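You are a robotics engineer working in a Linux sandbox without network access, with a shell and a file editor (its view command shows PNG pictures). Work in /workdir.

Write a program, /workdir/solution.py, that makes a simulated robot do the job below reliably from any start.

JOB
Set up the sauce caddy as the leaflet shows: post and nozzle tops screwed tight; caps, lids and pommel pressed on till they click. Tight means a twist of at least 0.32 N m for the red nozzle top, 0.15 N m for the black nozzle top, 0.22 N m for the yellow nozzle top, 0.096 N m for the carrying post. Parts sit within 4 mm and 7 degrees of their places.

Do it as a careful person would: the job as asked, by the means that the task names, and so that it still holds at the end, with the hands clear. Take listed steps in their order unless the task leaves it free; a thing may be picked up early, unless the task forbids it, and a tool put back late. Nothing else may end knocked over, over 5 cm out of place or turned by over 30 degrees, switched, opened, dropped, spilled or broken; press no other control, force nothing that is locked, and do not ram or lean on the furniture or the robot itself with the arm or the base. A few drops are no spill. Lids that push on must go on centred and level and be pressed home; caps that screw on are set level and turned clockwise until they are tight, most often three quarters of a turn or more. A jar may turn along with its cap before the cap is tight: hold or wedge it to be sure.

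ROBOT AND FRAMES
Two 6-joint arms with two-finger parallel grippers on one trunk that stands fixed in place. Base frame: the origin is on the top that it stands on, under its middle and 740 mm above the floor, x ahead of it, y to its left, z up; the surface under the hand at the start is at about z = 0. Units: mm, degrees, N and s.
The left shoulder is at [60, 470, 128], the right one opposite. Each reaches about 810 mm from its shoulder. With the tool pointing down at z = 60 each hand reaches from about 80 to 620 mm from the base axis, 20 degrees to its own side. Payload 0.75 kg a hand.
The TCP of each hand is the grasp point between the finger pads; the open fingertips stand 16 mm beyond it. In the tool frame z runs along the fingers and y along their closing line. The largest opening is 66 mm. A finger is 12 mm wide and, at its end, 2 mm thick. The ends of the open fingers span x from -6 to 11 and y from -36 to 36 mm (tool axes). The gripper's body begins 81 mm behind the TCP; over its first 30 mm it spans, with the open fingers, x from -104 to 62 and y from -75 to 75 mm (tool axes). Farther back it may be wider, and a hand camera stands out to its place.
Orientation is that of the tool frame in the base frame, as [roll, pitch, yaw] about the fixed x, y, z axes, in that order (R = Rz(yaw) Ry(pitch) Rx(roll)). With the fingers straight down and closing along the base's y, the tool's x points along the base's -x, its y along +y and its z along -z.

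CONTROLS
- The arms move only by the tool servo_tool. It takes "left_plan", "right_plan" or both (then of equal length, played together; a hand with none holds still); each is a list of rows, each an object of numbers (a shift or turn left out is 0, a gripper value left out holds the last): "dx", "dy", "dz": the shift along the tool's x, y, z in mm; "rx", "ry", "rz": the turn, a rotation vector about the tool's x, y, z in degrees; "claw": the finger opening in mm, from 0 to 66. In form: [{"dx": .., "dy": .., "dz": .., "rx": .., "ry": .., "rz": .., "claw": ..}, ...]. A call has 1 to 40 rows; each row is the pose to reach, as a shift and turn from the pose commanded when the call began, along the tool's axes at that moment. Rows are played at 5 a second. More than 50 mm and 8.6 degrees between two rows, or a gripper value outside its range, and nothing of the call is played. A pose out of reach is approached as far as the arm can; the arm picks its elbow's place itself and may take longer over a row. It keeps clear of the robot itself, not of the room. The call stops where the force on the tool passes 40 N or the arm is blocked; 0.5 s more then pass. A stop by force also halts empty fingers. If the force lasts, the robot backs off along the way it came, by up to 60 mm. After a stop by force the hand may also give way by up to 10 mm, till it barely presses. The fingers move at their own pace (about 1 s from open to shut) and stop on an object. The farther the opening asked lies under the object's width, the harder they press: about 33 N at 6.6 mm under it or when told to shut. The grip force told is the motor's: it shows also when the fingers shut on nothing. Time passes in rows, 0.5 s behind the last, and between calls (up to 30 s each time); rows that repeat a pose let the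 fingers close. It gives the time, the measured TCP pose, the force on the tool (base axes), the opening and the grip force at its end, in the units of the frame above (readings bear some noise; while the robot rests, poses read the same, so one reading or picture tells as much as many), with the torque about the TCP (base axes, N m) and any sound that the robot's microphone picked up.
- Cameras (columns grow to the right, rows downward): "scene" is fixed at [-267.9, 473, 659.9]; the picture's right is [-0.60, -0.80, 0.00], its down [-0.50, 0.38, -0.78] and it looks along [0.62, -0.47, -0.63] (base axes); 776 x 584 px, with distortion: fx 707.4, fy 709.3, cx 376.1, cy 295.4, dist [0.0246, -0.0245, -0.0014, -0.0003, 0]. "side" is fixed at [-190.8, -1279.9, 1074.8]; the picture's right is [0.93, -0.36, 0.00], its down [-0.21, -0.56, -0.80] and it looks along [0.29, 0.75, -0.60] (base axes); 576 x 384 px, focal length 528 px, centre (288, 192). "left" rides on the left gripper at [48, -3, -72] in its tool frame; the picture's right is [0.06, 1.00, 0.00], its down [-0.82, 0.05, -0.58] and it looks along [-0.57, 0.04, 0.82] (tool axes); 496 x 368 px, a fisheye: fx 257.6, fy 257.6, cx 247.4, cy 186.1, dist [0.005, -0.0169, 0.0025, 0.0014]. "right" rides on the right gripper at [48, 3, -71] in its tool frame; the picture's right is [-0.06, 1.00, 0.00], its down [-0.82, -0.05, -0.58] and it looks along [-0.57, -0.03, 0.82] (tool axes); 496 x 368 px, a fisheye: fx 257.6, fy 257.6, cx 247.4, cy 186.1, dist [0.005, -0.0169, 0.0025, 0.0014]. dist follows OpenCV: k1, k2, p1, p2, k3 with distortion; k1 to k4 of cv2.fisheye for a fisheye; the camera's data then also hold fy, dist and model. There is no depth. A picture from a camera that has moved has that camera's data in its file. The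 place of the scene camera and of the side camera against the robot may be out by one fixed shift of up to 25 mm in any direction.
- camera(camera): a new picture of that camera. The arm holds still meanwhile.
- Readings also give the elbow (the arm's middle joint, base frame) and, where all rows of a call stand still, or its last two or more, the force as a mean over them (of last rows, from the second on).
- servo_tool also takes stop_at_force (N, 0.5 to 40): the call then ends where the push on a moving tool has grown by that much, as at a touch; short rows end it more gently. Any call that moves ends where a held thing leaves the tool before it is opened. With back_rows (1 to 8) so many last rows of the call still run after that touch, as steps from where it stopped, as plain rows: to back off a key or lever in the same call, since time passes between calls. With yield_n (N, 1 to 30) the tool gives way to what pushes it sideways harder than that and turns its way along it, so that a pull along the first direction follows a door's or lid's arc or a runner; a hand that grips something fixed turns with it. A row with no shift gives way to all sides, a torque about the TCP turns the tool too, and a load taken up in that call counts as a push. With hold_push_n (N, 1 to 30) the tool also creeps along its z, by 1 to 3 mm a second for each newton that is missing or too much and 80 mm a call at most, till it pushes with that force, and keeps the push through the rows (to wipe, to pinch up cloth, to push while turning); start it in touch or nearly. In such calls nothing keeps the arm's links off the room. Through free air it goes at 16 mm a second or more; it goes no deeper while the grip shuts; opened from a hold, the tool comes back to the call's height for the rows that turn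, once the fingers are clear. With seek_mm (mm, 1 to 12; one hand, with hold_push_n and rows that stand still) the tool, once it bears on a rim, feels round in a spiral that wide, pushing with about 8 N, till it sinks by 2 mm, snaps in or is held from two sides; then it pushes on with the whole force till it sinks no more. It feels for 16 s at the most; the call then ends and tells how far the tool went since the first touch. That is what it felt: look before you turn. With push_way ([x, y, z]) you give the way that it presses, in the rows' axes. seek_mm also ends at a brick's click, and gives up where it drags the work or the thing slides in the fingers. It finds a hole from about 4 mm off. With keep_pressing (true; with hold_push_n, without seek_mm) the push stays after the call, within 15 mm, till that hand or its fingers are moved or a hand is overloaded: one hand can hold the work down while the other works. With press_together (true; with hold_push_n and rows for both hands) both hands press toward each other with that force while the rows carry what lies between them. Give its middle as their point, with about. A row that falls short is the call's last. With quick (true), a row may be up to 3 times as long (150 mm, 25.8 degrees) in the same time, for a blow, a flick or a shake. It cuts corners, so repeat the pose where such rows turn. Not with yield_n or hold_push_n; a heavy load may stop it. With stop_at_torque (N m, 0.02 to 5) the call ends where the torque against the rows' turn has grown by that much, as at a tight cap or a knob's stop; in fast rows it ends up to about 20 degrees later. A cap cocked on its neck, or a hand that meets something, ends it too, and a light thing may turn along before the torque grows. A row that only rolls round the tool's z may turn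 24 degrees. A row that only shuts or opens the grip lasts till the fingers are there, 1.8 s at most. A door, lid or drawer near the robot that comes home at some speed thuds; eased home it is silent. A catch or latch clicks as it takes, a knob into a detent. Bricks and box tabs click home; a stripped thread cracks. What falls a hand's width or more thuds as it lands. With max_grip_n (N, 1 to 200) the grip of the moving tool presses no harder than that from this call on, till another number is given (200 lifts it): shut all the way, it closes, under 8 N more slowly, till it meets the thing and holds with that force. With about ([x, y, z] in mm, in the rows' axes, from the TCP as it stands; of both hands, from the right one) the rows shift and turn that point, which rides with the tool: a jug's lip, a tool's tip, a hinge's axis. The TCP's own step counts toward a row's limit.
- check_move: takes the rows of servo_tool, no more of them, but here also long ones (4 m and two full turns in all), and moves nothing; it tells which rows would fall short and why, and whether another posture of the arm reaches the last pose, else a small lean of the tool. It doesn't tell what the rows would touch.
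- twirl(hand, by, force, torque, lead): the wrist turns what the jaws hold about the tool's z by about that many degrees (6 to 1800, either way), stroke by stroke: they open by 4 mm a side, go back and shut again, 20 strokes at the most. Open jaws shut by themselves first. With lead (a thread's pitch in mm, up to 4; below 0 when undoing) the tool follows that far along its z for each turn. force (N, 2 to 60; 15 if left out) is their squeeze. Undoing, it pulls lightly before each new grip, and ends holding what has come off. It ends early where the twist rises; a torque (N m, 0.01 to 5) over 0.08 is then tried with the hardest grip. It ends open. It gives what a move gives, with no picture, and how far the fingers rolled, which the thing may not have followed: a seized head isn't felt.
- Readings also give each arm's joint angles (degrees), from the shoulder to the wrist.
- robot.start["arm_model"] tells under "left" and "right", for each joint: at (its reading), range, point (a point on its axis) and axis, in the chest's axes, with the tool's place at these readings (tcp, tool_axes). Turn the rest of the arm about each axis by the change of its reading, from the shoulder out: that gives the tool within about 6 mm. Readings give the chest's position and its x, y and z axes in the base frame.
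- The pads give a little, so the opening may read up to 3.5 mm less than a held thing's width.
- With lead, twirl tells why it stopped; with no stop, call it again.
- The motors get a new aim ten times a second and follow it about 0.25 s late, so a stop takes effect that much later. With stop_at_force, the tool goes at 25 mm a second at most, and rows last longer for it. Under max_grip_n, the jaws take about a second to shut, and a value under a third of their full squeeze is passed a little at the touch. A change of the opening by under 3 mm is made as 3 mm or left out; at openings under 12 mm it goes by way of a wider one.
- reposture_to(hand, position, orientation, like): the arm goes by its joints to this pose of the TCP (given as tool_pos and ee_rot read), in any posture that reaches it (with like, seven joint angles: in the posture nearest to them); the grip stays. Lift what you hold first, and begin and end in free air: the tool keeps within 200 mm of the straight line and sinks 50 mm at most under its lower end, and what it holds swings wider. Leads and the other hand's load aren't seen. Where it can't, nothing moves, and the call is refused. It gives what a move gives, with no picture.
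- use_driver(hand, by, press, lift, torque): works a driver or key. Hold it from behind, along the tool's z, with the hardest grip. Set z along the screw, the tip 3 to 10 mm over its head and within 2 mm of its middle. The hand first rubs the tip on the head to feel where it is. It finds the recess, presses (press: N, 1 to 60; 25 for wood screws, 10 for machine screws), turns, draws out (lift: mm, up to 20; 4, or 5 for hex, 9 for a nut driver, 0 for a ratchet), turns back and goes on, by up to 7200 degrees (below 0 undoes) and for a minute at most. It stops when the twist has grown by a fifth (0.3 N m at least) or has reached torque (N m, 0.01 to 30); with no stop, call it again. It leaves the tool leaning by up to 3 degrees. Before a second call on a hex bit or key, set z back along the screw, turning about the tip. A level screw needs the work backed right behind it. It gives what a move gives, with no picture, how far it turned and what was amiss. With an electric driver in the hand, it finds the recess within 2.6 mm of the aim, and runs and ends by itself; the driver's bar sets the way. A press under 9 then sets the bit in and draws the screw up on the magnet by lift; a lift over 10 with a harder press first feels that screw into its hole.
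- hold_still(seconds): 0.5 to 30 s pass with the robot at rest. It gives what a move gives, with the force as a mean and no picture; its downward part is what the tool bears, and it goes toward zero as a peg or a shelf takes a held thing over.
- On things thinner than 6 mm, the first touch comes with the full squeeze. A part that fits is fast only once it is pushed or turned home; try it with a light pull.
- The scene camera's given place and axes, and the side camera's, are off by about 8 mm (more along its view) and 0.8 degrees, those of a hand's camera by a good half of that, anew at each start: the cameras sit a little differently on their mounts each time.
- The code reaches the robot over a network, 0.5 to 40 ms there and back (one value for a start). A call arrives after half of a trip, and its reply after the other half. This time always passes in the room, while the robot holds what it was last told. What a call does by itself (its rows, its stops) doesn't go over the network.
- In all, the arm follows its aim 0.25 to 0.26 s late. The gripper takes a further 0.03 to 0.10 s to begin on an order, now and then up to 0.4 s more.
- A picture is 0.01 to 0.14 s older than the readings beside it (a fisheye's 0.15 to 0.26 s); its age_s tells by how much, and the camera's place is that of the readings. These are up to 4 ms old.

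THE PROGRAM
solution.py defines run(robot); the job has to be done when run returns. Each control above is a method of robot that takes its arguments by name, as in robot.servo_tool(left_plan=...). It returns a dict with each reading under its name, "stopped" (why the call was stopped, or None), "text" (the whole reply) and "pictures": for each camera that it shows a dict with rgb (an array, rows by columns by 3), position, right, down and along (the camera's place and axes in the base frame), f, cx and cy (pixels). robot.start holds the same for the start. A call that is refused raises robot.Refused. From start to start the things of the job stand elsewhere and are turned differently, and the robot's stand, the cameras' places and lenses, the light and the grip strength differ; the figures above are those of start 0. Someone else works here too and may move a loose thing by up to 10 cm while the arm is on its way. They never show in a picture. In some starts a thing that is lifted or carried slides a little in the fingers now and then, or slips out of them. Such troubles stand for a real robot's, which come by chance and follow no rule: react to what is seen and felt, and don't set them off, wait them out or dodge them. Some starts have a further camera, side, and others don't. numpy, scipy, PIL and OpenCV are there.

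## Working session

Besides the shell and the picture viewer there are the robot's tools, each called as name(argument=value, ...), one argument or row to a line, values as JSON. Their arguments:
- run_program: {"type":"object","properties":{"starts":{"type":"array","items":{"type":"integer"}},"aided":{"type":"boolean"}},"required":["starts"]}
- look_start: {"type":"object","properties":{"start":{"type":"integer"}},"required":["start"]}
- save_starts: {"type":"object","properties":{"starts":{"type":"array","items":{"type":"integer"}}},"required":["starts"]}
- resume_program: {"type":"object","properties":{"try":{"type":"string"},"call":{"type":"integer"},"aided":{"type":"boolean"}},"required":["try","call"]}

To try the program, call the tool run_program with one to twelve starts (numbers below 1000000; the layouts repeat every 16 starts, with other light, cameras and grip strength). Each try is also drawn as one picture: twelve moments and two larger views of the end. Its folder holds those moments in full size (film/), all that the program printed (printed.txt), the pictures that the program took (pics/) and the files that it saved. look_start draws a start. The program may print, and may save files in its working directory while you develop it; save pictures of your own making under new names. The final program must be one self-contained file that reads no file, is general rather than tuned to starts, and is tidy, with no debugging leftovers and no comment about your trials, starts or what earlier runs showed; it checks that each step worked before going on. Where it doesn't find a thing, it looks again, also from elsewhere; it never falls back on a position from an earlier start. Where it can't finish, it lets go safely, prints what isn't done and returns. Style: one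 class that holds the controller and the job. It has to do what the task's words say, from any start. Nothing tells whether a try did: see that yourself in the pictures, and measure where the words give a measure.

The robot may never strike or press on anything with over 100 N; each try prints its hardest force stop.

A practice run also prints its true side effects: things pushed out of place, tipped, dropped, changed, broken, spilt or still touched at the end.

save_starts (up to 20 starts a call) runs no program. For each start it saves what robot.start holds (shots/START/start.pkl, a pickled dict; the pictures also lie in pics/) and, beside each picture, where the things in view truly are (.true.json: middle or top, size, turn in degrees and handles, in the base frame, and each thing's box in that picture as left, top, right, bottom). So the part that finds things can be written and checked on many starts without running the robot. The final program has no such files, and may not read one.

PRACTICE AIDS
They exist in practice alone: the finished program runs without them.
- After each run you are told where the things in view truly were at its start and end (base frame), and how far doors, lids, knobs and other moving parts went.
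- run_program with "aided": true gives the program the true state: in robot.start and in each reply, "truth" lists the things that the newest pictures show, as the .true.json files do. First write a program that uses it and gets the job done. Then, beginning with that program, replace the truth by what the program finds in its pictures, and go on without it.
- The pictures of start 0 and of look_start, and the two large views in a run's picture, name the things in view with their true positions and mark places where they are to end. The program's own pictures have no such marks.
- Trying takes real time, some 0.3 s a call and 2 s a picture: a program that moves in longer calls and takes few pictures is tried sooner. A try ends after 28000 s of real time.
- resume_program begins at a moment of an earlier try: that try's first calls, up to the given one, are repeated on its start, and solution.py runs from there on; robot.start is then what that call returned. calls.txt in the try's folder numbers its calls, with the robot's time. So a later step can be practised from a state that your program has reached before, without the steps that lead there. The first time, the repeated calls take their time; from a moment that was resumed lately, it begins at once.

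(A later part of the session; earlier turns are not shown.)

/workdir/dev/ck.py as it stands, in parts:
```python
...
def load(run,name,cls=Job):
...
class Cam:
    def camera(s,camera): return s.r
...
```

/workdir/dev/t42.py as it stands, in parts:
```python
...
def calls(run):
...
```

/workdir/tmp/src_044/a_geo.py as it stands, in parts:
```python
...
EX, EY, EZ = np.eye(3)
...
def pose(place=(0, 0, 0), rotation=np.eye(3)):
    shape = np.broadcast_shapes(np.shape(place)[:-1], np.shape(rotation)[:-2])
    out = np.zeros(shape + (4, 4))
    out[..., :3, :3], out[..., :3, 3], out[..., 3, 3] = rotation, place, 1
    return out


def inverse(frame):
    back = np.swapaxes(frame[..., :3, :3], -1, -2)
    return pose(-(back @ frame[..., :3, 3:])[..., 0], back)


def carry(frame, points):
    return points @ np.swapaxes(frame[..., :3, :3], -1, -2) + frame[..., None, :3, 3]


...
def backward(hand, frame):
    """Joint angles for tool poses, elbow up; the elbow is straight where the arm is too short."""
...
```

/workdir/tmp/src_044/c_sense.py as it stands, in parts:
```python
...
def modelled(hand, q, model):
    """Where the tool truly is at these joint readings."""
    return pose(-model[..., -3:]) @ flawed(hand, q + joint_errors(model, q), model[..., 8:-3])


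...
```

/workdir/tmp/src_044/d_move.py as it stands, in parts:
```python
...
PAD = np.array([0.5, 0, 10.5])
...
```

View /workdir/tmp/a.png

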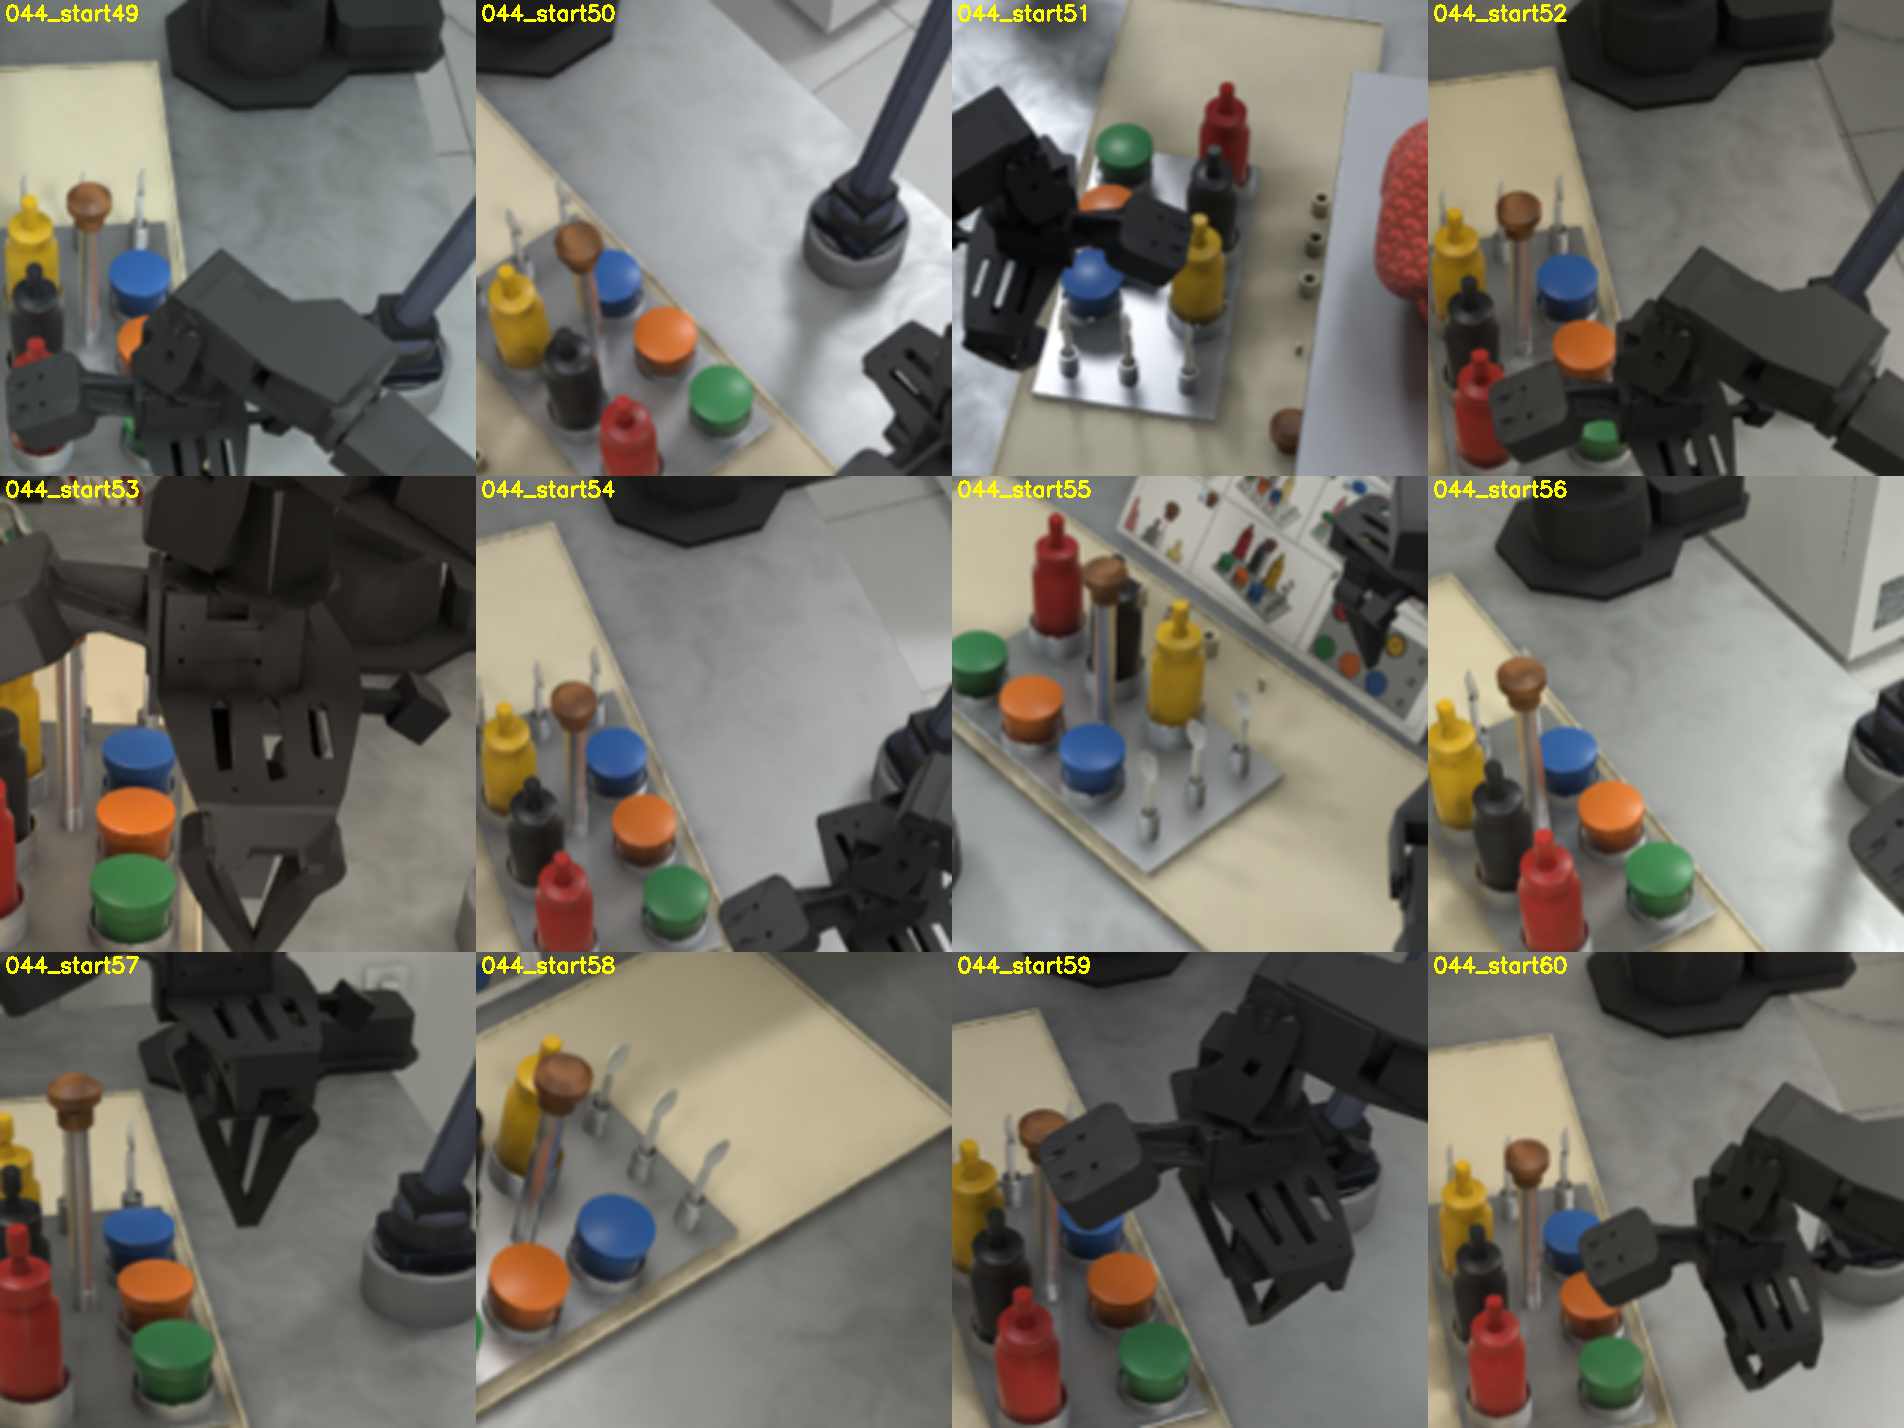

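```bash
cd /workdir; sed -n 30,75p runs/044_start51/calls.txt | cut -c1-260; python - <<'E'
import cv2,numpy as np
ims=[]
for n in (38,40,43,51,56,58,61,67,71):
    im=cv2.imread(f'/workdir/runs/044_start51/pics/{n:03d}_right.png');cv2.putText(im,str(n),(5,20),0,.7,(0,255,255),2);ims.append(im)
cv2.imwrite('/workdir/tmp/a.png',np.vstack([np.hstack(ims[i:i+3]) for i in range(0,9,3)]))
E
```

```text
30 53.1 s camera
31 57.6 s servo_tool
32 57.7 s camera
33 59.1 s servo_tool
34 59.1 s camera
35 60.1 s servo_tool
36 60.9 s servo_tool
37 61.6 s servo_tool
38 63.0 s servo_tool
39 64.3 s servo_tool
40 67.5 s servo_tool
41 67.5 s camera
42 68.8 s servo_tool
43 70.1 s servo_tool
44 71.7 s servo_tool
45 71.7 s camera
46 74.0 s servo_tool
47 74.0 s camera
48 75.5 s servo_tool
49 75.5 s camera
50 76.3 s servo_tool
51 77.6 s servo_tool
52 79.0 s servo_tool
53 85.2 s servo_tool
54 85.2 s camera
55 86.7 s servo_tool
56 88.0 s servo_tool
57 89.5 s servo_tool
58 89.6 s camera
59 93.5 s servo_tool
60 96.7 s servo_tool
61 96.7 s camera
62 103.9 s servo_tool
63 104.9 s servo_tool
64 104.9 s camera
65 112.4 s servo_tool
66 112.4 s camera
67 118.0 s servo_tool
68 118.0 s camera
69 119.3 s servo_tool
70 119.3 s camera
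71 120.1 s servo_tool
72 121.5 s servo_tool
73 122.8 s servo_tool
74 125.2 s servo_tool
75 125.2 s camera
```

View /workdir/tmp/a.png

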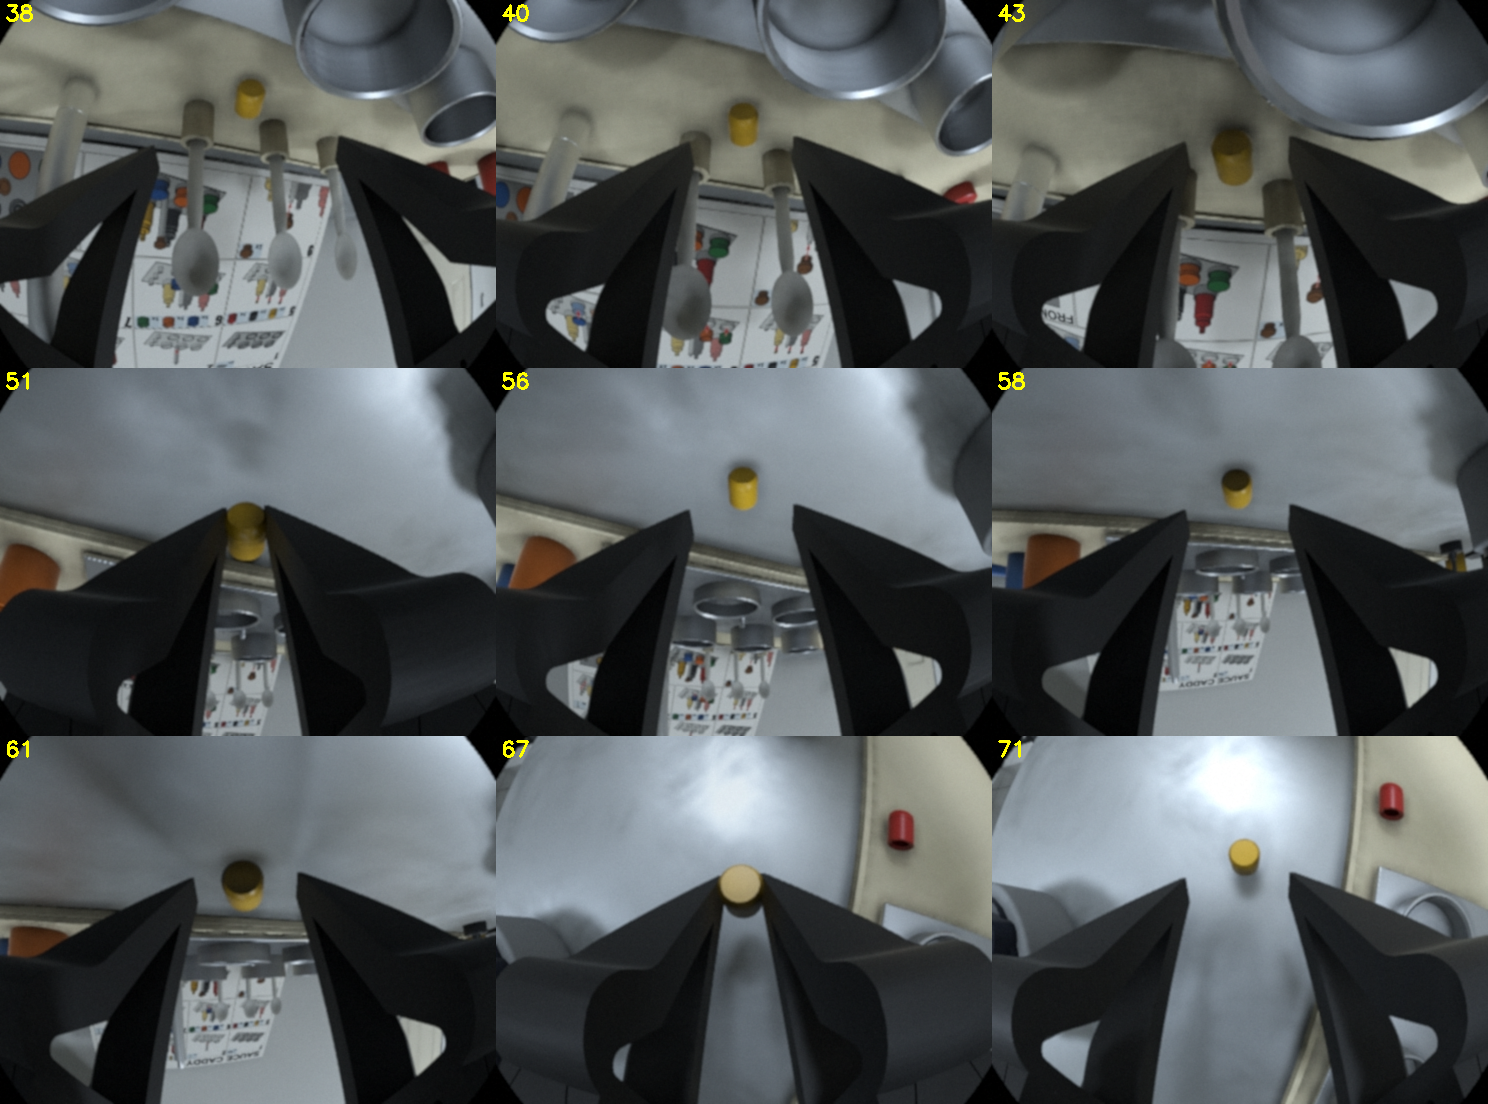

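```bash
cd /workdir; ls runs/044_start51/pics | grep png | sed -n 28,80p | tr '\n' ' '; python - <<'E'
import cv2,numpy as np,glob
fs=[f for f in sorted(glob.glob('/workdir/runs/044_start51/pics/*.png')) if 105<=int(f.split('/')[-1].split('_')[0])<=260]
ims=[]
for f in fs[:35]:
    im=cv2.resize(cv2.imread(f),(272,202),interpolation=cv2.INTER_AREA);cv2.putText(im,f.split('/')[-1][:5],(5,20),0,.6,(0,255,255),2);ims.append(im)
while len(ims)%7: ims.append(0*ims[0])
cv2.imwrite('/workdir/tmp/a.png',np.vstack([np.hstack(ims[i:i+7]) for i in range(0,len(ims),7)]))
E
```

```text
084_left.png 087_left.png 092_left.png 097_left.png 1000_left.png 1003_left.png 1006_right.png 1008_right.png 100_left.png 1011_right.png 1014_right.png 1016_right.png 1018_right.png 1020_right.png 1023_left.png 1025_left.png 1027_left.png 1029_left.png 102_left.png 1031_left.png 1035_right.png 1037_right.png 1039_right.png 1041_right.png 1043_right.png 1045_right.png 1047_right.png 1050_left.png 1052_left.png 1054_left.png 1056_left.png 1058_left.png 1061_right.png 1063_right.png 1065_right.png 1067_right.png 1069_right.png 1071_right.png 1074_right.png 1077_left.png 1079_left.png 1081_left.png 1083_left.png 1085_left.png 1088_right.png 108_left.png 1090_right.png 1093_right.png 1095_right.png 1097_right.png 1099_right.png 1101_right.png 1104_left.png 
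```

View /workdir/tmp/a.png

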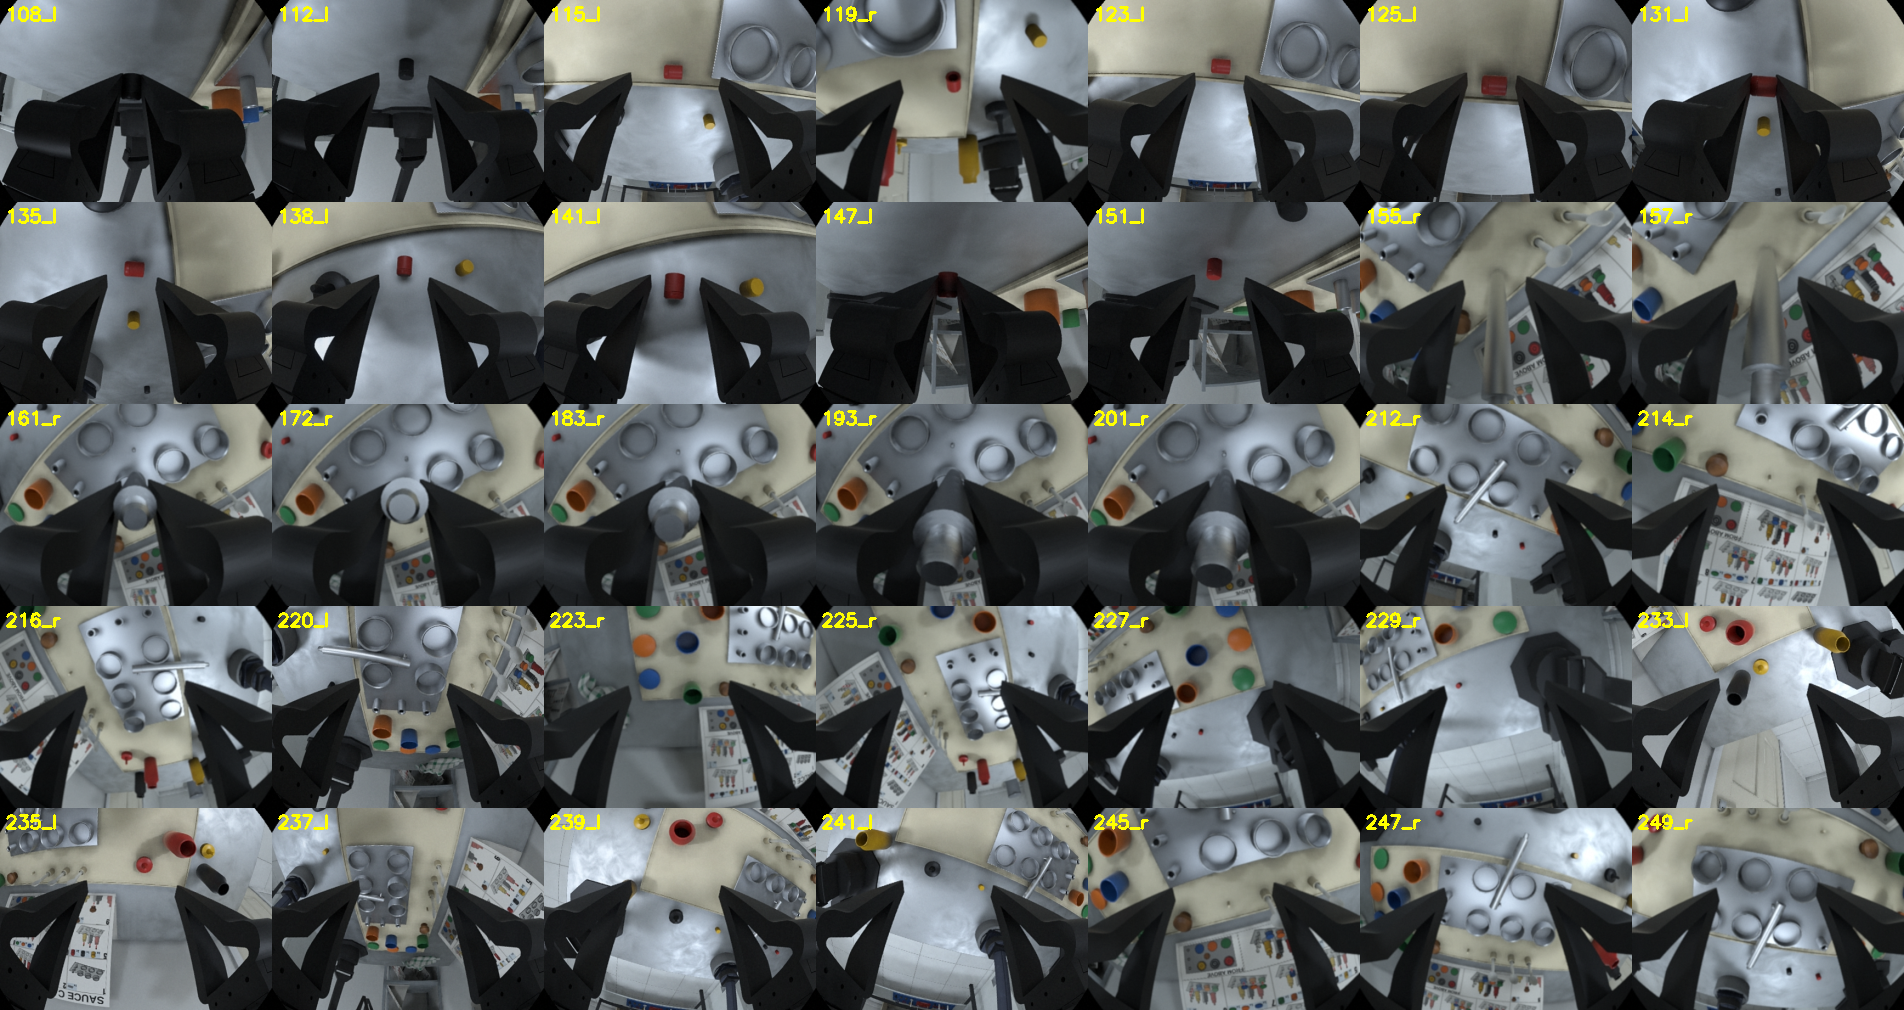

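```bash
cd /workdir; cat runs/044_start51/pics/161_right.json; python - <<'E'
import cv2,numpy as np
ims=[]
for n in (157,161,172,183,193,201):
    im=cv2.imread(f'/workdir/runs/044_start51/pics/{n:03d}_right.png')[40:368,130:370];im=cv2.resize(im,None,fx=2.4,fy=2.4,interpolation=cv2.INTER_CUBIC);cv2.putText(im,str(n),(5,20),0,.7,(0,255,255),2);ims.append(im)
cv2.imwrite('/workdir/tmp/a.png',np.vstack([np.hstack(ims[i:i+3]) for i in range(0,6,3)]))
E
```

```text
{"position": [239.2, -26.6, 243.5], "right": [0.5975, 0.8018, 0.006], "down": [0.6299, -0.4739, 0.6153], "along": [0.4962, -0.3639, -0.7883], "f": 257.6, "cx": 247.4, "cy": 186.1, "fy": 257.6, "dist": [0.005, -0.0169, 0.0025, 0.0014], "model": "fisheye", "age_s": 0.221}
```

View /workdir/tmp/a.png

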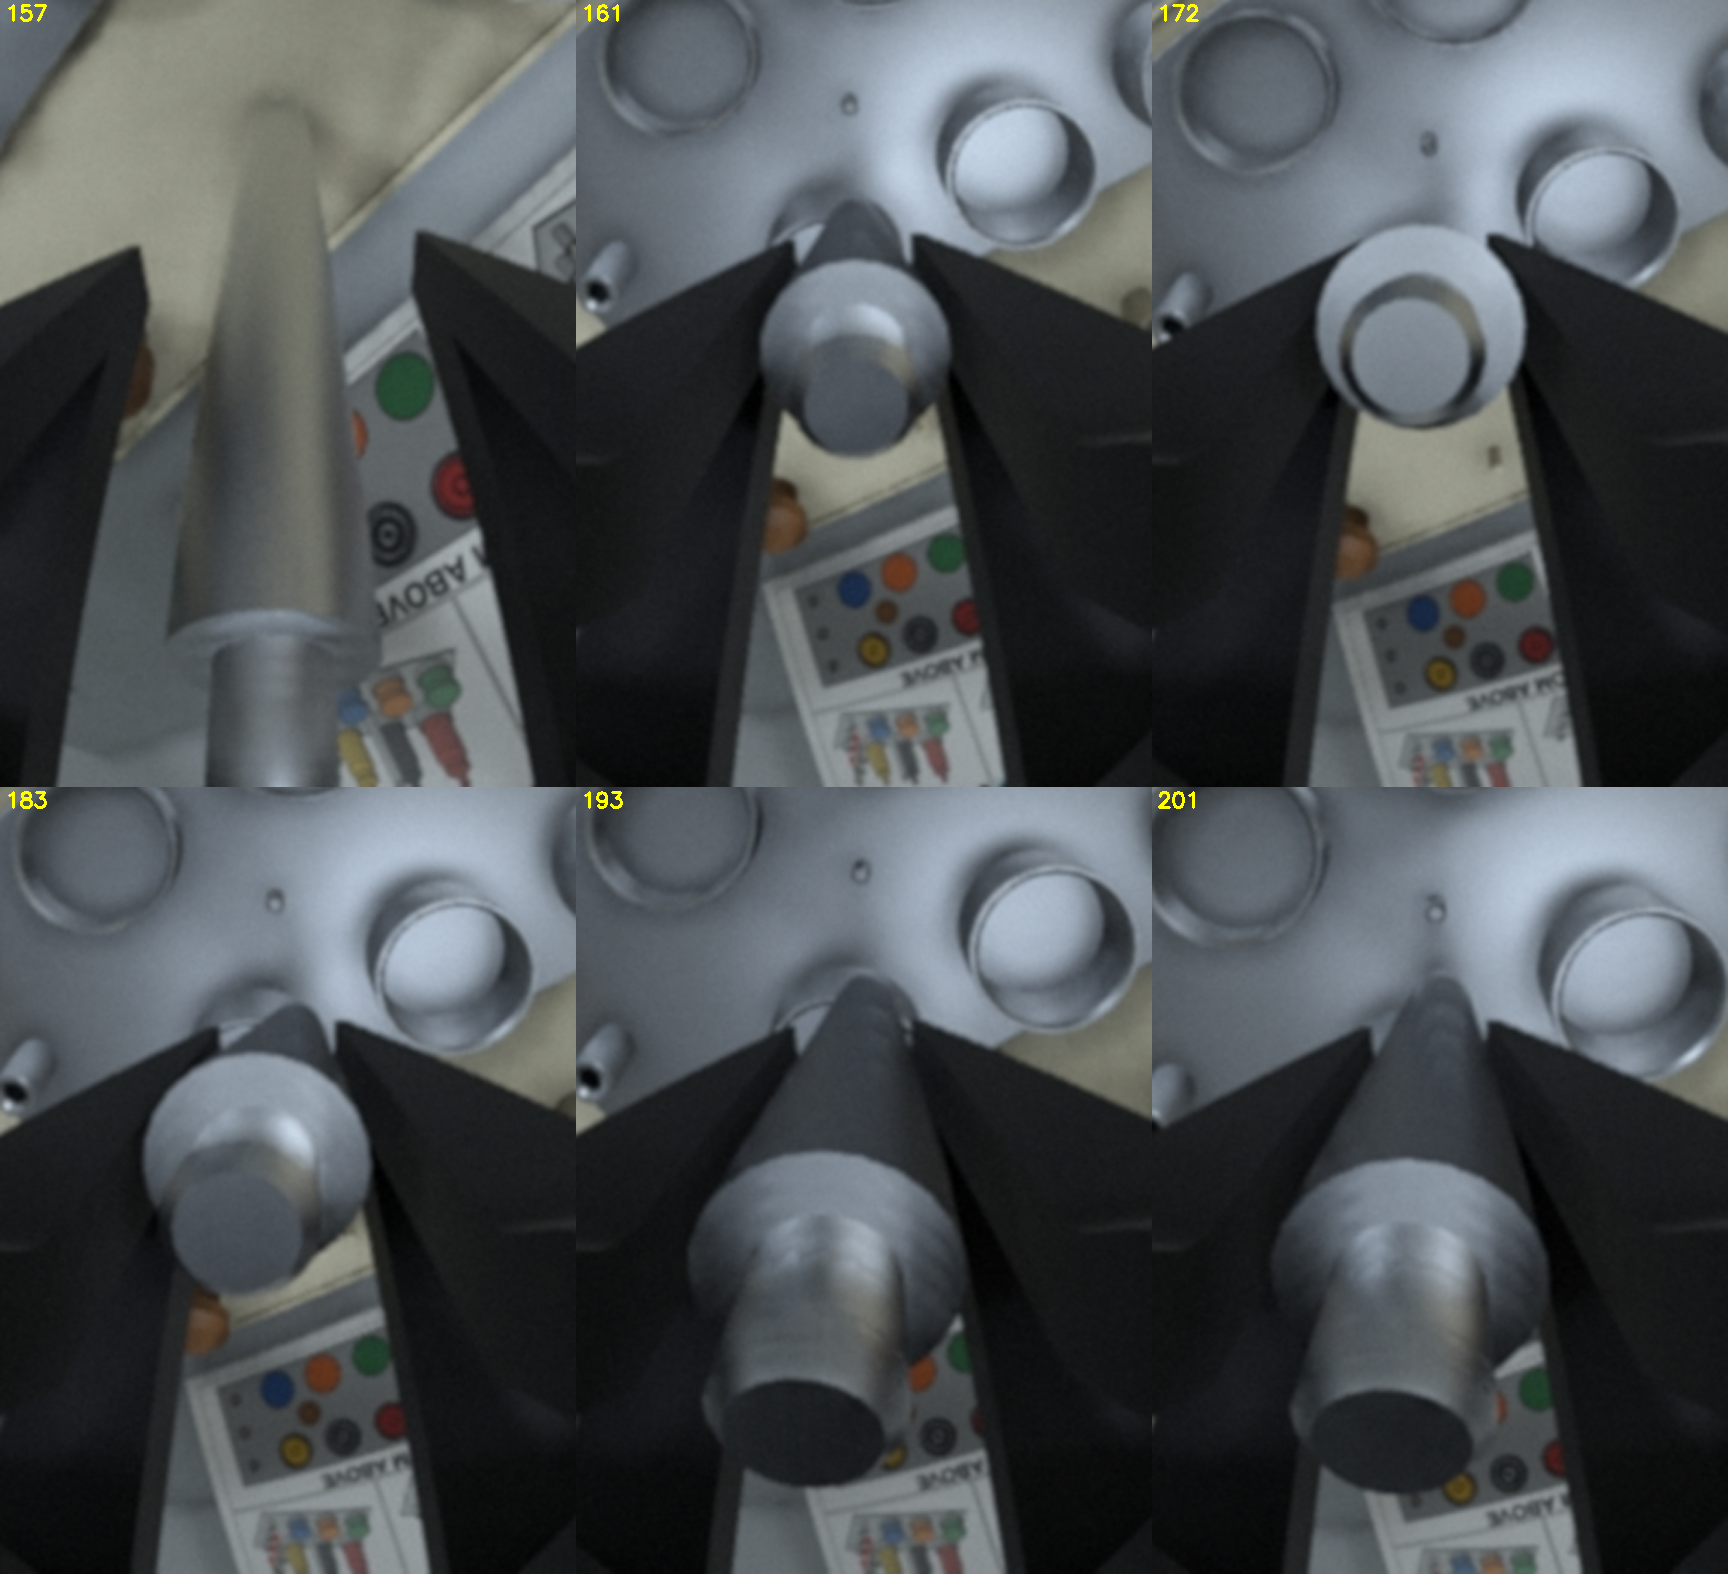

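```bash
cd /workdir; python - <<'E'
import glob
P=sorted(int(f.split('/')[-1].split('_')[0]) for f in glob.glob('runs/044_start51/pics/*.png') if '/000_' not in f)
L=[l.split() for l in open('runs/044_start51/calls.txt')]
C=[int(l[0]) for l in L if l[-1]=='camera'];print(len(P),len(C))
for p,c in zip(P,C):
    if 150<p<215: print(p,c)
E
sed -n 150,172p runs/044_start51/calls.txt; cat dev/u1.py | head -40
```

```text
256 256
151 125
155 128
157 130
161 134
172 144
183 154
193 164
201 171
212 181
214 183
150 256.0 s servo_tool
151 257.8 s servo_tool
152 258.9 s servo_tool
153 259.9 s servo_tool
154 259.9 s camera
155 261.1 s servo_tool
156 261.8 s servo_tool
157 262.5 s servo_tool
158 263.3 s servo_tool
159 264.0 s servo_tool
160 264.7 s servo_tool
161 266.3 s servo_tool
162 267.2 s servo_tool
163 268.2 s servo_tool
164 268.2 s camera
165 269.1 s servo_tool
166 269.9 s servo_tool
167 270.6 s servo_tool
168 271.8 s servo_tool
169 272.9 s servo_tool
170 274.0 s servo_tool
171 274.1 s camera
172 275.6 s servo_tool
import sys,pickle,glob,time;sys.path.insert(0,'/workdir/src')
from b_vision import *
from geo import save,sheet
from studs import STUD
np.set_printoptions(suppress=True,linewidth=170,precision=1)
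def rd(r,h): return pose(r[h+'_tool_pos'],Rotation.from_euler('xyz',r[h+'_ee_rot'],degrees=True).as_matrix())
def mk(p,r,h):
    cam=pose(p['position'],Rotation.from_matrix(np.array([p['right'],p['down'],p['along']]).T).as_matrix())
    return SimpleNamespace(rgb=p['rgb'],camera=cam,focus=np.array([p['f'],p['fy']]),centre=np.array([p['cx'],p['cy']]),lens=np.r_[p['dist'][::-1],1],gap=r[h+'_finger_gap'],tool=rd(r,h))
def dots(v,X,k=1.3,im=None,col=(255,0,255)):
    if im is None: im=cv2.resize(v.rgb,None,fx=k,fy=k,interpolation=cv2.INTER_CUBIC)
    for u in (project(v,X)+.5)*k-.5:
        if abs(u).max()<5000: cv2.circle(im,(int(u[0]*16),int(u[1]*16)),8,col,-1,cv2.LINE_AA,4)
    return im
if __name__=='__main__':
  ims=[]
  for st in range(8):
    D=pickle.load(open(f'../runs/009_start{st}/log.pkl','rb'))
    for h in SIDE:
        V=[mk(e['r']['pictures'][h],e['last'],h) for e in D['log'] if e['name']=='camera' and h in e['r']['pictures']]
        X=inverse(V[0].tool)@V[0].camera;t=time.time()
        m,W=fit_mount(V[0],X);m2,_=fit_mount(V[3],X)
        out=[]
        for v in V:
            v.camera=m;v.free=1-silhouette(v,finger_bodies(v.gap),3)
            yy,xx=np.indices(v.free.shape);v.free[np.hypot(xx-v.centre[0],yy-v.centre[1])>265]=0;v.free[:2]=v.free[-2:]=0;v.free[:,:2]=v.free[:,-2:]=0
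            v.camera=pose([-280,30,0])@v.tool@m;c0=v.camera
            s=search_tray(v);v.camera=pose(s)@v.camera
            w,n=fit_camera(v,v.free,np.diag(1/np.array([30,30,8,3,3,3.])**2),(25,25,20,20,15,15,10,10,7,5,4,3,3))
            out.append((n,(np.array([280,-30])-twist_between(c0,v.camera)[:2]-STUD[st]).round().astype(int).tolist()))
        print(st,h[0],twist_between(X,m),abs(twist_between(m,m2)).max().round(1),out,round(time.time()-t,1))
        if st in(2,3,7): v=V[0];im=dots(v,np.vstack([outline(v,b,5)[0] for b in(TRAY,PLATE)]));im[cv2.resize(v.free,im.shape[1::-1])==0]//=2;im[cv2.resize(v.free,im.shape[1::-1])==0,2]+=90;ims.append(im)
  save('../tmp/a.png',sheet(ims,3))
```

```bash
cd /workdir; sed -n 128,135p runs/044_start51/calls.txt; cat > solution.py <<'E'
def run(robot):
    s=robot.start
    print({k:s[k] for k in s if k.startswith('right_')})
    robot.camera(camera='right')
    try: robot.camera(camera='scene')
    except Exception as e: print(e)
E
```

```text
128 232.1 s camera
129 233.2 s servo_tool
130 233.2 s camera
131 234.6 s servo_tool
132 236.1 s servo_tool
133 238.8 s servo_tool
134 238.8 s camera
135 240.1 s servo_tool
```

resume_program(
  try="044_start51",
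  call=132,
)

```text
start 51: the program ran to its end; ended at 236 s after 2 calls; force stops 0; side effects: caddy post is still touched; picture: runs/045_start51/film.png
truly, at the start (base frame, mm): red squeeze bottle middle [338.0, 280.0, 66.0], turned -161.0 degrees; black squeeze bottle middle [411.0, 390.0, 57.0], turned 178.0 degrees; yellow squeeze bottle middle [171.0, 373.0, 57.0], turned 17.0 degrees; green relish pot middle [438.0, -296.0, 31.0], turned -137.0 degrees; relish spoon middle [427.0, 60.0, 60.0], turned -90.0 degrees; orange relish pot middle [230.0, -250.0, 31.0], turned -111.0 degrees; relish spoon middle [427.0, 10.0, 60.0], turned -90.0 degrees; blue relish pot middle [304.0, -305.0, 31.0], turned 79.0 degrees; relish spoon middle [427.0, -40.0, 60.0], turned -90.0 degrees; red nozzle top middle [407.0, 218.0, 31.0], turned -90.0 degrees; red tip cap middle [199.0, 141.0, 16.0], turned -91.0 degrees; black nozzle top middle [132.0, 224.0, 22.0], turned 100.0 degrees; black tip cap middle [419.0, 109.0, 16.0], turned -55.0 degrees; yellow nozzle top middle [349.0, 384.0, 22.0], turned -96.0 degrees; yellow tip cap middle [400.0, -21.0, 16.0], turned 20.0 degrees; green pot lid middle [212.0, -388.0, 15.0], turned -62.0 degrees
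truly, at the end (base frame, mm): red squeeze bottle middle [338.0, 280.0, 66.0], turned -161.0 degrees; black squeeze bottle middle [411.0, 390.0, 57.0], turned 178.0 degrees; yellow squeeze bottle middle [171.0, 373.0, 57.0], turned 17.0 degrees; green relish pot middle [438.0, -296.0, 31.0], turned -137.0 degrees; relish spoon middle [427.0, 60.0, 60.0], turned -90.0 degrees; orange relish pot middle [230.0, -250.0, 31.0], turned -111.0 degrees; relish spoon middle [427.0, 10.0, 60.0], turned -90.0 degrees; blue relish pot middle [304.0, -305.0, 31.0], turned 79.0 degrees; relish spoon middle [427.0, -40.0, 60.0], turned -90.0 degrees; red nozzle top middle [407.0, 218.0, 31.0], turned -90.0 degrees; red tip cap middle [98.0, -227.0, 9.0], turned 83.0 degrees; black nozzle top middle [132.0, 224.0, 22.0], turned 100.0 degrees; black tip cap middle [110.0, -137.0, 9.0], turned 51.0 degrees; yellow nozzle top middle [349.0, 384.0, 22.0], turned -96.0 degrees; yellow tip cap middle [127.0, 90.0, 9.0], turned -57.0 degrees; green pot lid middle [212.0, -388.0, 15.0], turned -62.0 degrees
{'right_tool_pos': [431.7, -113.0, 154.5], 'right_ee_rot': [-178.4, 3.4, 131.6], 'right_force': [-10.8, -10.9, -6.0], 'right_moment': [0.34, -0.31, -0.01], 'right_finger_gap': 16.5, 'right_grip_force': 30.9, 'right_joint angles': [45.1, 35.3, 0.0, 51.8, -3.2, 94.7, 93.3], 'right_elbow': [216.9, -313.0, 338.9]}
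```

```bash
cd /workdir; cp tmp/solution_044.py solution.py; ls runs/045_start51/pics | tail -8; python - <<'E'
import cv2,numpy as np,glob
fs=[sorted(glob.glob('/workdir/runs/045_start51/pics/*_right.png'))[-1]]
for s in (49,50,52,53,54):
    # first look with the post in hand
    import json
    for f in sorted(glob.glob(f'/workdir/runs/044_start{s}/pics/*_right.json'))+sorted(glob.glob(f'/workdir/runs/044_start{s}/pics/*_left.json')):
        pass
print(fs)
im=cv2.imread(fs[0]);cv2.imwrite('/workdir/tmp/a.png',cv2.resize(im,None,fx=2,fy=2,interpolation=cv2.INTER_CUBIC))
E
```

```text
161_right.json
161_right.png
162_scene.json
162_scene.png
['/workdir/runs/045_start51/pics/161_right.png']
```

View /workdir/tmp/a.png

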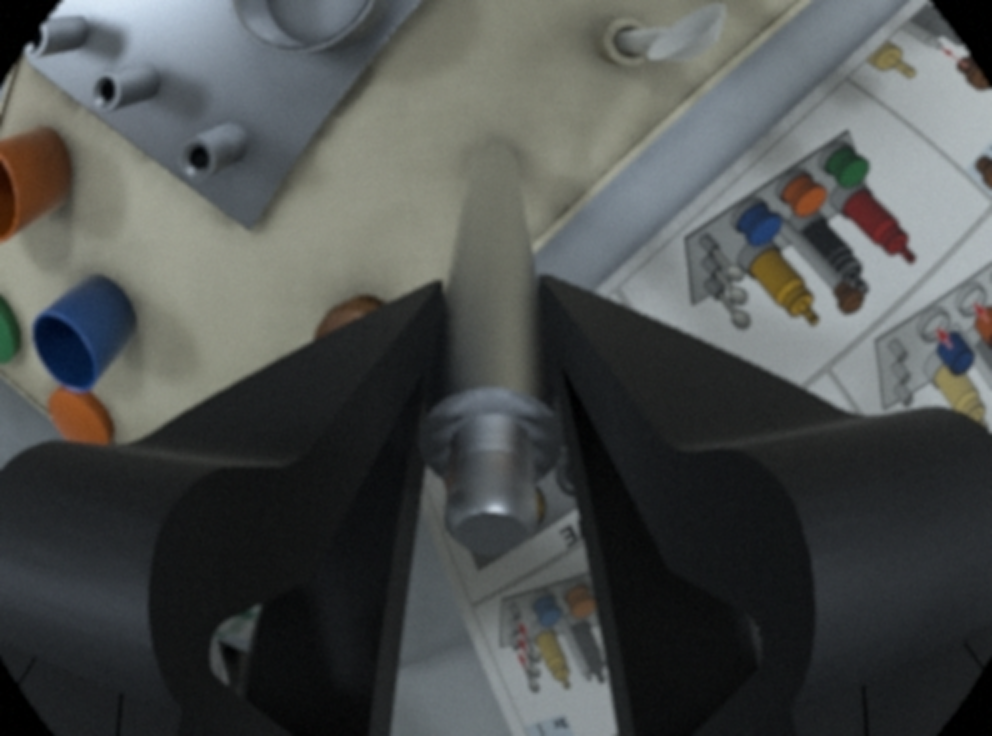

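```bash
cd /workdir/dev; export OMP_NUM_THREADS=1 OPENBLAS_NUM_THREADS=1
cat > t80.py <<'E'
"post pick: tool pose and forces"
from ck import *
for run in sys.argv[1:]:
    D=pickle.load(open(f'/workdir/runs/{run}/log.pkl','rb'));L=D['log']
    i=next(k for k,e in enumerate(L) if e['name']=='camera' and any(a[1]=='post' for a in e['state']['arms'].values()))
    st=L[i]['state'];h=[h for h,a in st['arms'].items() if a[1]=='post'][0];m=st['arms'][h][0];P=st['parts']['post'][0]
    j=next(k for k in range(i,0,-1) if L[k]['name']=='servo_tool' and L[k]['k'][h+'_plan'][0].get('claw')==0)
    out=[]
    for e in L[j-1:j+2]:
        r=e['r'] if e['name']!='camera' else e['last']
        T=pose(r[h+'_tool_pos'],Rotation.from_euler('xyz',r[h+'_ee_rot'],degrees=True).as_matrix());M=modelled(h,backward(h,T),m);R=M[:3,:3]
        d=(carry(M,PAD[None])[0]-P[:3,3]-108*EZ)@R
        out.append(f"d{d} tilt {57.3*R[2,1]:.1f} Fy {np.array(r[h+'_force'])@R[:,1]:.0f} Mx {np.array(r[h+'_moment'])@R[:,0]:.2f}")
    nxt=next(e for e in L[i+1:] if e['name']=='camera');g=nxt['state']['parts']['post'][1]
    print(run[9:],h[0],' | '.join(out),'grip',r[h+'_grip_force'],'h %.0f'%(inverse(g)@pose(PAD))[2,3] if g is not None else '')
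E
python t80.py 043_start{33,34,35,36,37,38,39,40,41,42,43,44} 042_start4{6,8} 039_start{17,18,19,20,21,24,26,27,29,30,31,32}
```

```text
33 r d[1.3 0.1 0.6] tilt 0.4 Fy 1 Mx -0.11 | d[ 1.2 -1.   2.7] tilt 0.2 Fy -5 Mx -0.04 | d[  1.5  -2.2 -26.1] tilt -0.3 Fy -16 Mx -0.21 grip 30.2 h 105
34 r d[0.5 1.  1.1] tilt -0.1 Fy -0 Mx -0.10 | d[0.2 1.1 1. ] tilt -0.3 Fy -1 Mx -0.15 | d[  1.7   1.1 -23.8] tilt -0.3 Fy -0 Mx 0.03 grip 33.3 h 106
35 r d[-0.4  0.3  0.9] tilt 0.1 Fy 4 Mx 0.20 | d[-0.   0.4  1.4] tilt 0.2 Fy -5 Mx -0.20 | d[ -0.2  -1.1 -22.1] tilt -0.4 Fy -9 Mx -0.25 grip 24.9 h 106
36 r d[-1.4  1.7 -2.3] tilt 0.1 Fy 12 Mx 0.35 | d[-1.9  2.  -3.1] tilt 0.3 Fy 8 Mx 0.13 | d[ -2.4   0.6 -30.4] tilt -0.1 Fy -19 Mx -0.34 grip 32.9 h 111
37 r d[ 0.2 -0.7 -0.4] tilt -0.4 Fy 3 Mx -0.03 | d[ 0.2 -0.1 -3.6] tilt -0.2 Fy 6 Mx -0.04 | d[  0.4  -0.3 -32.3] tilt -0.1 Fy -16 Mx -0.22 grip 25.7 h 112
38 r d[ 0.6 -0.4 -0.3] tilt -0.1 Fy -2 Mx -0.07 | d[ 1.1 -0.2 -0.6] tilt 0.0 Fy -1 Mx -0.03 | d[ -2.7   0.8 -25.9] tilt -0.0 Fy -1 Mx -0.01 grip 33.0 h 108
39 r d[-0.6 -0.6  0.6] tilt -0.1 Fy 21 Mx 0.33 | d[-1.1 -0.9  1.7] tilt 0.1 Fy 10 Mx -0.35 | d[ -1.   -0.5 -25.2] tilt 0.2 Fy -17 Mx -0.37 grip 33.4 h 106
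40 r d[ 0.1 -0.  -0.2] tilt -0.4 Fy -1 Mx -0.16 | d[1.  0.3 4. ] tilt -0.4 Fy -1 Mx -0.10 | d[  2.2   1.1 -20.9] tilt -0.0 Fy 0 Mx 0.01 grip 30.8 h 104
41 r d[ 0.2 -0.3  0.4] tilt -0.1 Fy 1 Mx -0.06 | d[ 0.5 -0.3  1.6] tilt -0.0 Fy -1 Mx 0.09 | d[ -5.3  -0.1 -25.2] tilt -0.1 Fy -1 Mx -0.12 grip 33.2 h 106
42 r d[-1.2 -0.7  0.1] tilt -0.6 Fy 10 Mx -0.21 | d[-0.8 -0.9 -1.9] tilt -0.4 Fy 18 Mx 0.20 | d[ -0.8   0.  -33.1] tilt -0.2 Fy -17 Mx -0.15 grip 30.9 h 110
43 r d[ 1.  -0.7  2.1] tilt -0.2 Fy -0 Mx 0.07 | d[ 2.9 -0.3  4.2] tilt -0.1 Fy 3 Mx 0.08 | d[ -2.4   0.1 -24.5] tilt -0.0 Fy 4 Mx 0.17 grip 34.1 h 103
44 r d[-0.7 -0.  -0.9] tilt -0.0 Fy 0 Mx -0.08 | d[-0.9 -0.1 -0.9] tilt -0.0 Fy 0 Mx -0.09 | d[ -6.7   0.  -27.7] tilt -0.0 Fy -1 Mx -0.09 grip 32.7 h 109
46 r d[-1.7  0.5 -0.4] tilt -0.3 Fy -1 Mx 0.12 | d[-1.7  1.  -0.4] tilt 0.0 Fy -0 Mx 0.10 | d[ -5.9   0.8 -23.9] tilt 0.1 Fy -2 Mx 0.07 grip 32.8 h 108
48 r d[-0.1 -0.1  0.4] tilt -0.1 Fy 3 Mx -0.29 | d[-0.4  0.4 -1.3] tilt -0.0 Fy 11 Mx -0.13 | d[ -0.4  -0.2 -28.6] tilt -0.2 Fy -14 Mx -0.36 grip 29.7 h 109
17 r d[-0.6 -0.7 -0.6] tilt 0.1 Fy -7 Mx -0.12 | d[-2.1 -0.8 -0.6] tilt 0.0 Fy -13 Mx -0.13 | d[ -2.2  -0.4 -30.1] tilt -0.3 Fy -17 Mx -0.25 grip 33.3 
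18 r d[-0.7  0.3 -0.3] tilt -0.1 Fy 0 Mx 0.07 | d[ 0.6  0.3 -1. ] tilt -0.0 Fy 0 Mx 0.11 | d[  1.4   0.7 -30.2] tilt 0.1 Fy 0 Mx 0.08 grip 29.9 
19 r d[ 0.1 -0.4 -0.5] tilt -0.3 Fy -15 Mx -0.27 | d[ 0.2 -0.4 -0.5] tilt -0.3 Fy -10 Mx -0.15 | d[  0.   -1.5 -29.2] tilt -0.6 Fy -16 Mx -0.26 grip 33.2 
20 r d[-0.3  0.1  1.3] tilt -0.6 Fy -1 Mx 0.34 | d[0.1 0.1 2.9] tilt -0.8 Fy -12 Mx -0.14 | d[  0.   -0.  -24.1] tilt -0.9 Fy -17 Mx -0.31 grip 32.9 
21 r d[-0.1  0.8 -0.3] tilt -0.3 Fy 13 Mx -0.23 | d[ 0.6  0.3 -0.5] tilt -0.4 Fy 7 Mx -0.23 | d[  1.2   2.4 -31.2] tilt -0.2 Fy -20 Mx -0.28 grip 31.4 
24 r d[-0.1 -0.7  0.7] tilt 0.4 Fy 14 Mx -0.08 | d[-0.5 -1.5  0.4] tilt 0.1 Fy 2 Mx -0.28 | d[ -0.8  -2.3 -27.8] tilt -0.1 Fy -17 Mx -0.32 grip 31.9 
26 r d[-0.1  0.1  0.2] tilt -0.5 Fy -15 Mx -0.20 | d[0.1 0.2 0.1] tilt -0.4 Fy -13 Mx -0.15 | d[ -0.3   0.1 -27.1] tilt -0.5 Fy -16 Mx -0.23 grip 33.1 
27 r d[ 0.7  0.2 -0.1] tilt 0.1 Fy 2 Mx -0.08 | d[0.2 0.1 1. ] tilt -0.1 Fy 2 Mx -0.05 | d[ -5.   -0.3 -27.4] tilt -0.1 Fy 2 Mx -0.05 grip 29.6 h 107
29 r d[ 0.5 -0.5  0.2] tilt -0.1 Fy 3 Mx -0.30 | d[ 0.5 -0.7  0.4] tilt -0.2 Fy 0 Mx -0.10 | d[  0.2  -1.5 -30. ] tilt -0.4 Fy -1 Mx -0.31 grip 33.2 h 108
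30 r d[ 0.3 -0.4  0.3] tilt -0.4 Fy -2 Mx -0.10 | d[-0.4 -0.4  0.6] tilt -0.4 Fy -1 Mx -0.08 | d[ -5.9   0.8 -26.1] tilt -0.0 Fy 0 Mx 0.06 grip 26.2 
31 r d[-1.  -1.5  2.2] tilt -0.5 Fy 21 Mx -0.23 | d[-1.1 -2.   2. ] tilt -0.6 Fy 18 Mx -0.02 | d[ -1.4  -2.8 -27.4] tilt -1.0 Fy -21 Mx -0.25 grip 30.1 
32 r d[ 0.4  0.2 -0.6] tilt -0.2 Fy -0 Mx 0.20 | d[0.2 0.4 0.1] tilt -0.3 Fy -10 Mx -0.20 | d[ -0.6  -0.4 -27.2] tilt -0.6 Fy -15 Mx -0.33 grip 23.1 
```

```bash
cd /workdir; python - <<'E'
import cv2
im=cv2.imread('/workdir/runs/044_start60/film.png');print(im.shape)
E
```

```text
(1000, 1280, 3)
```

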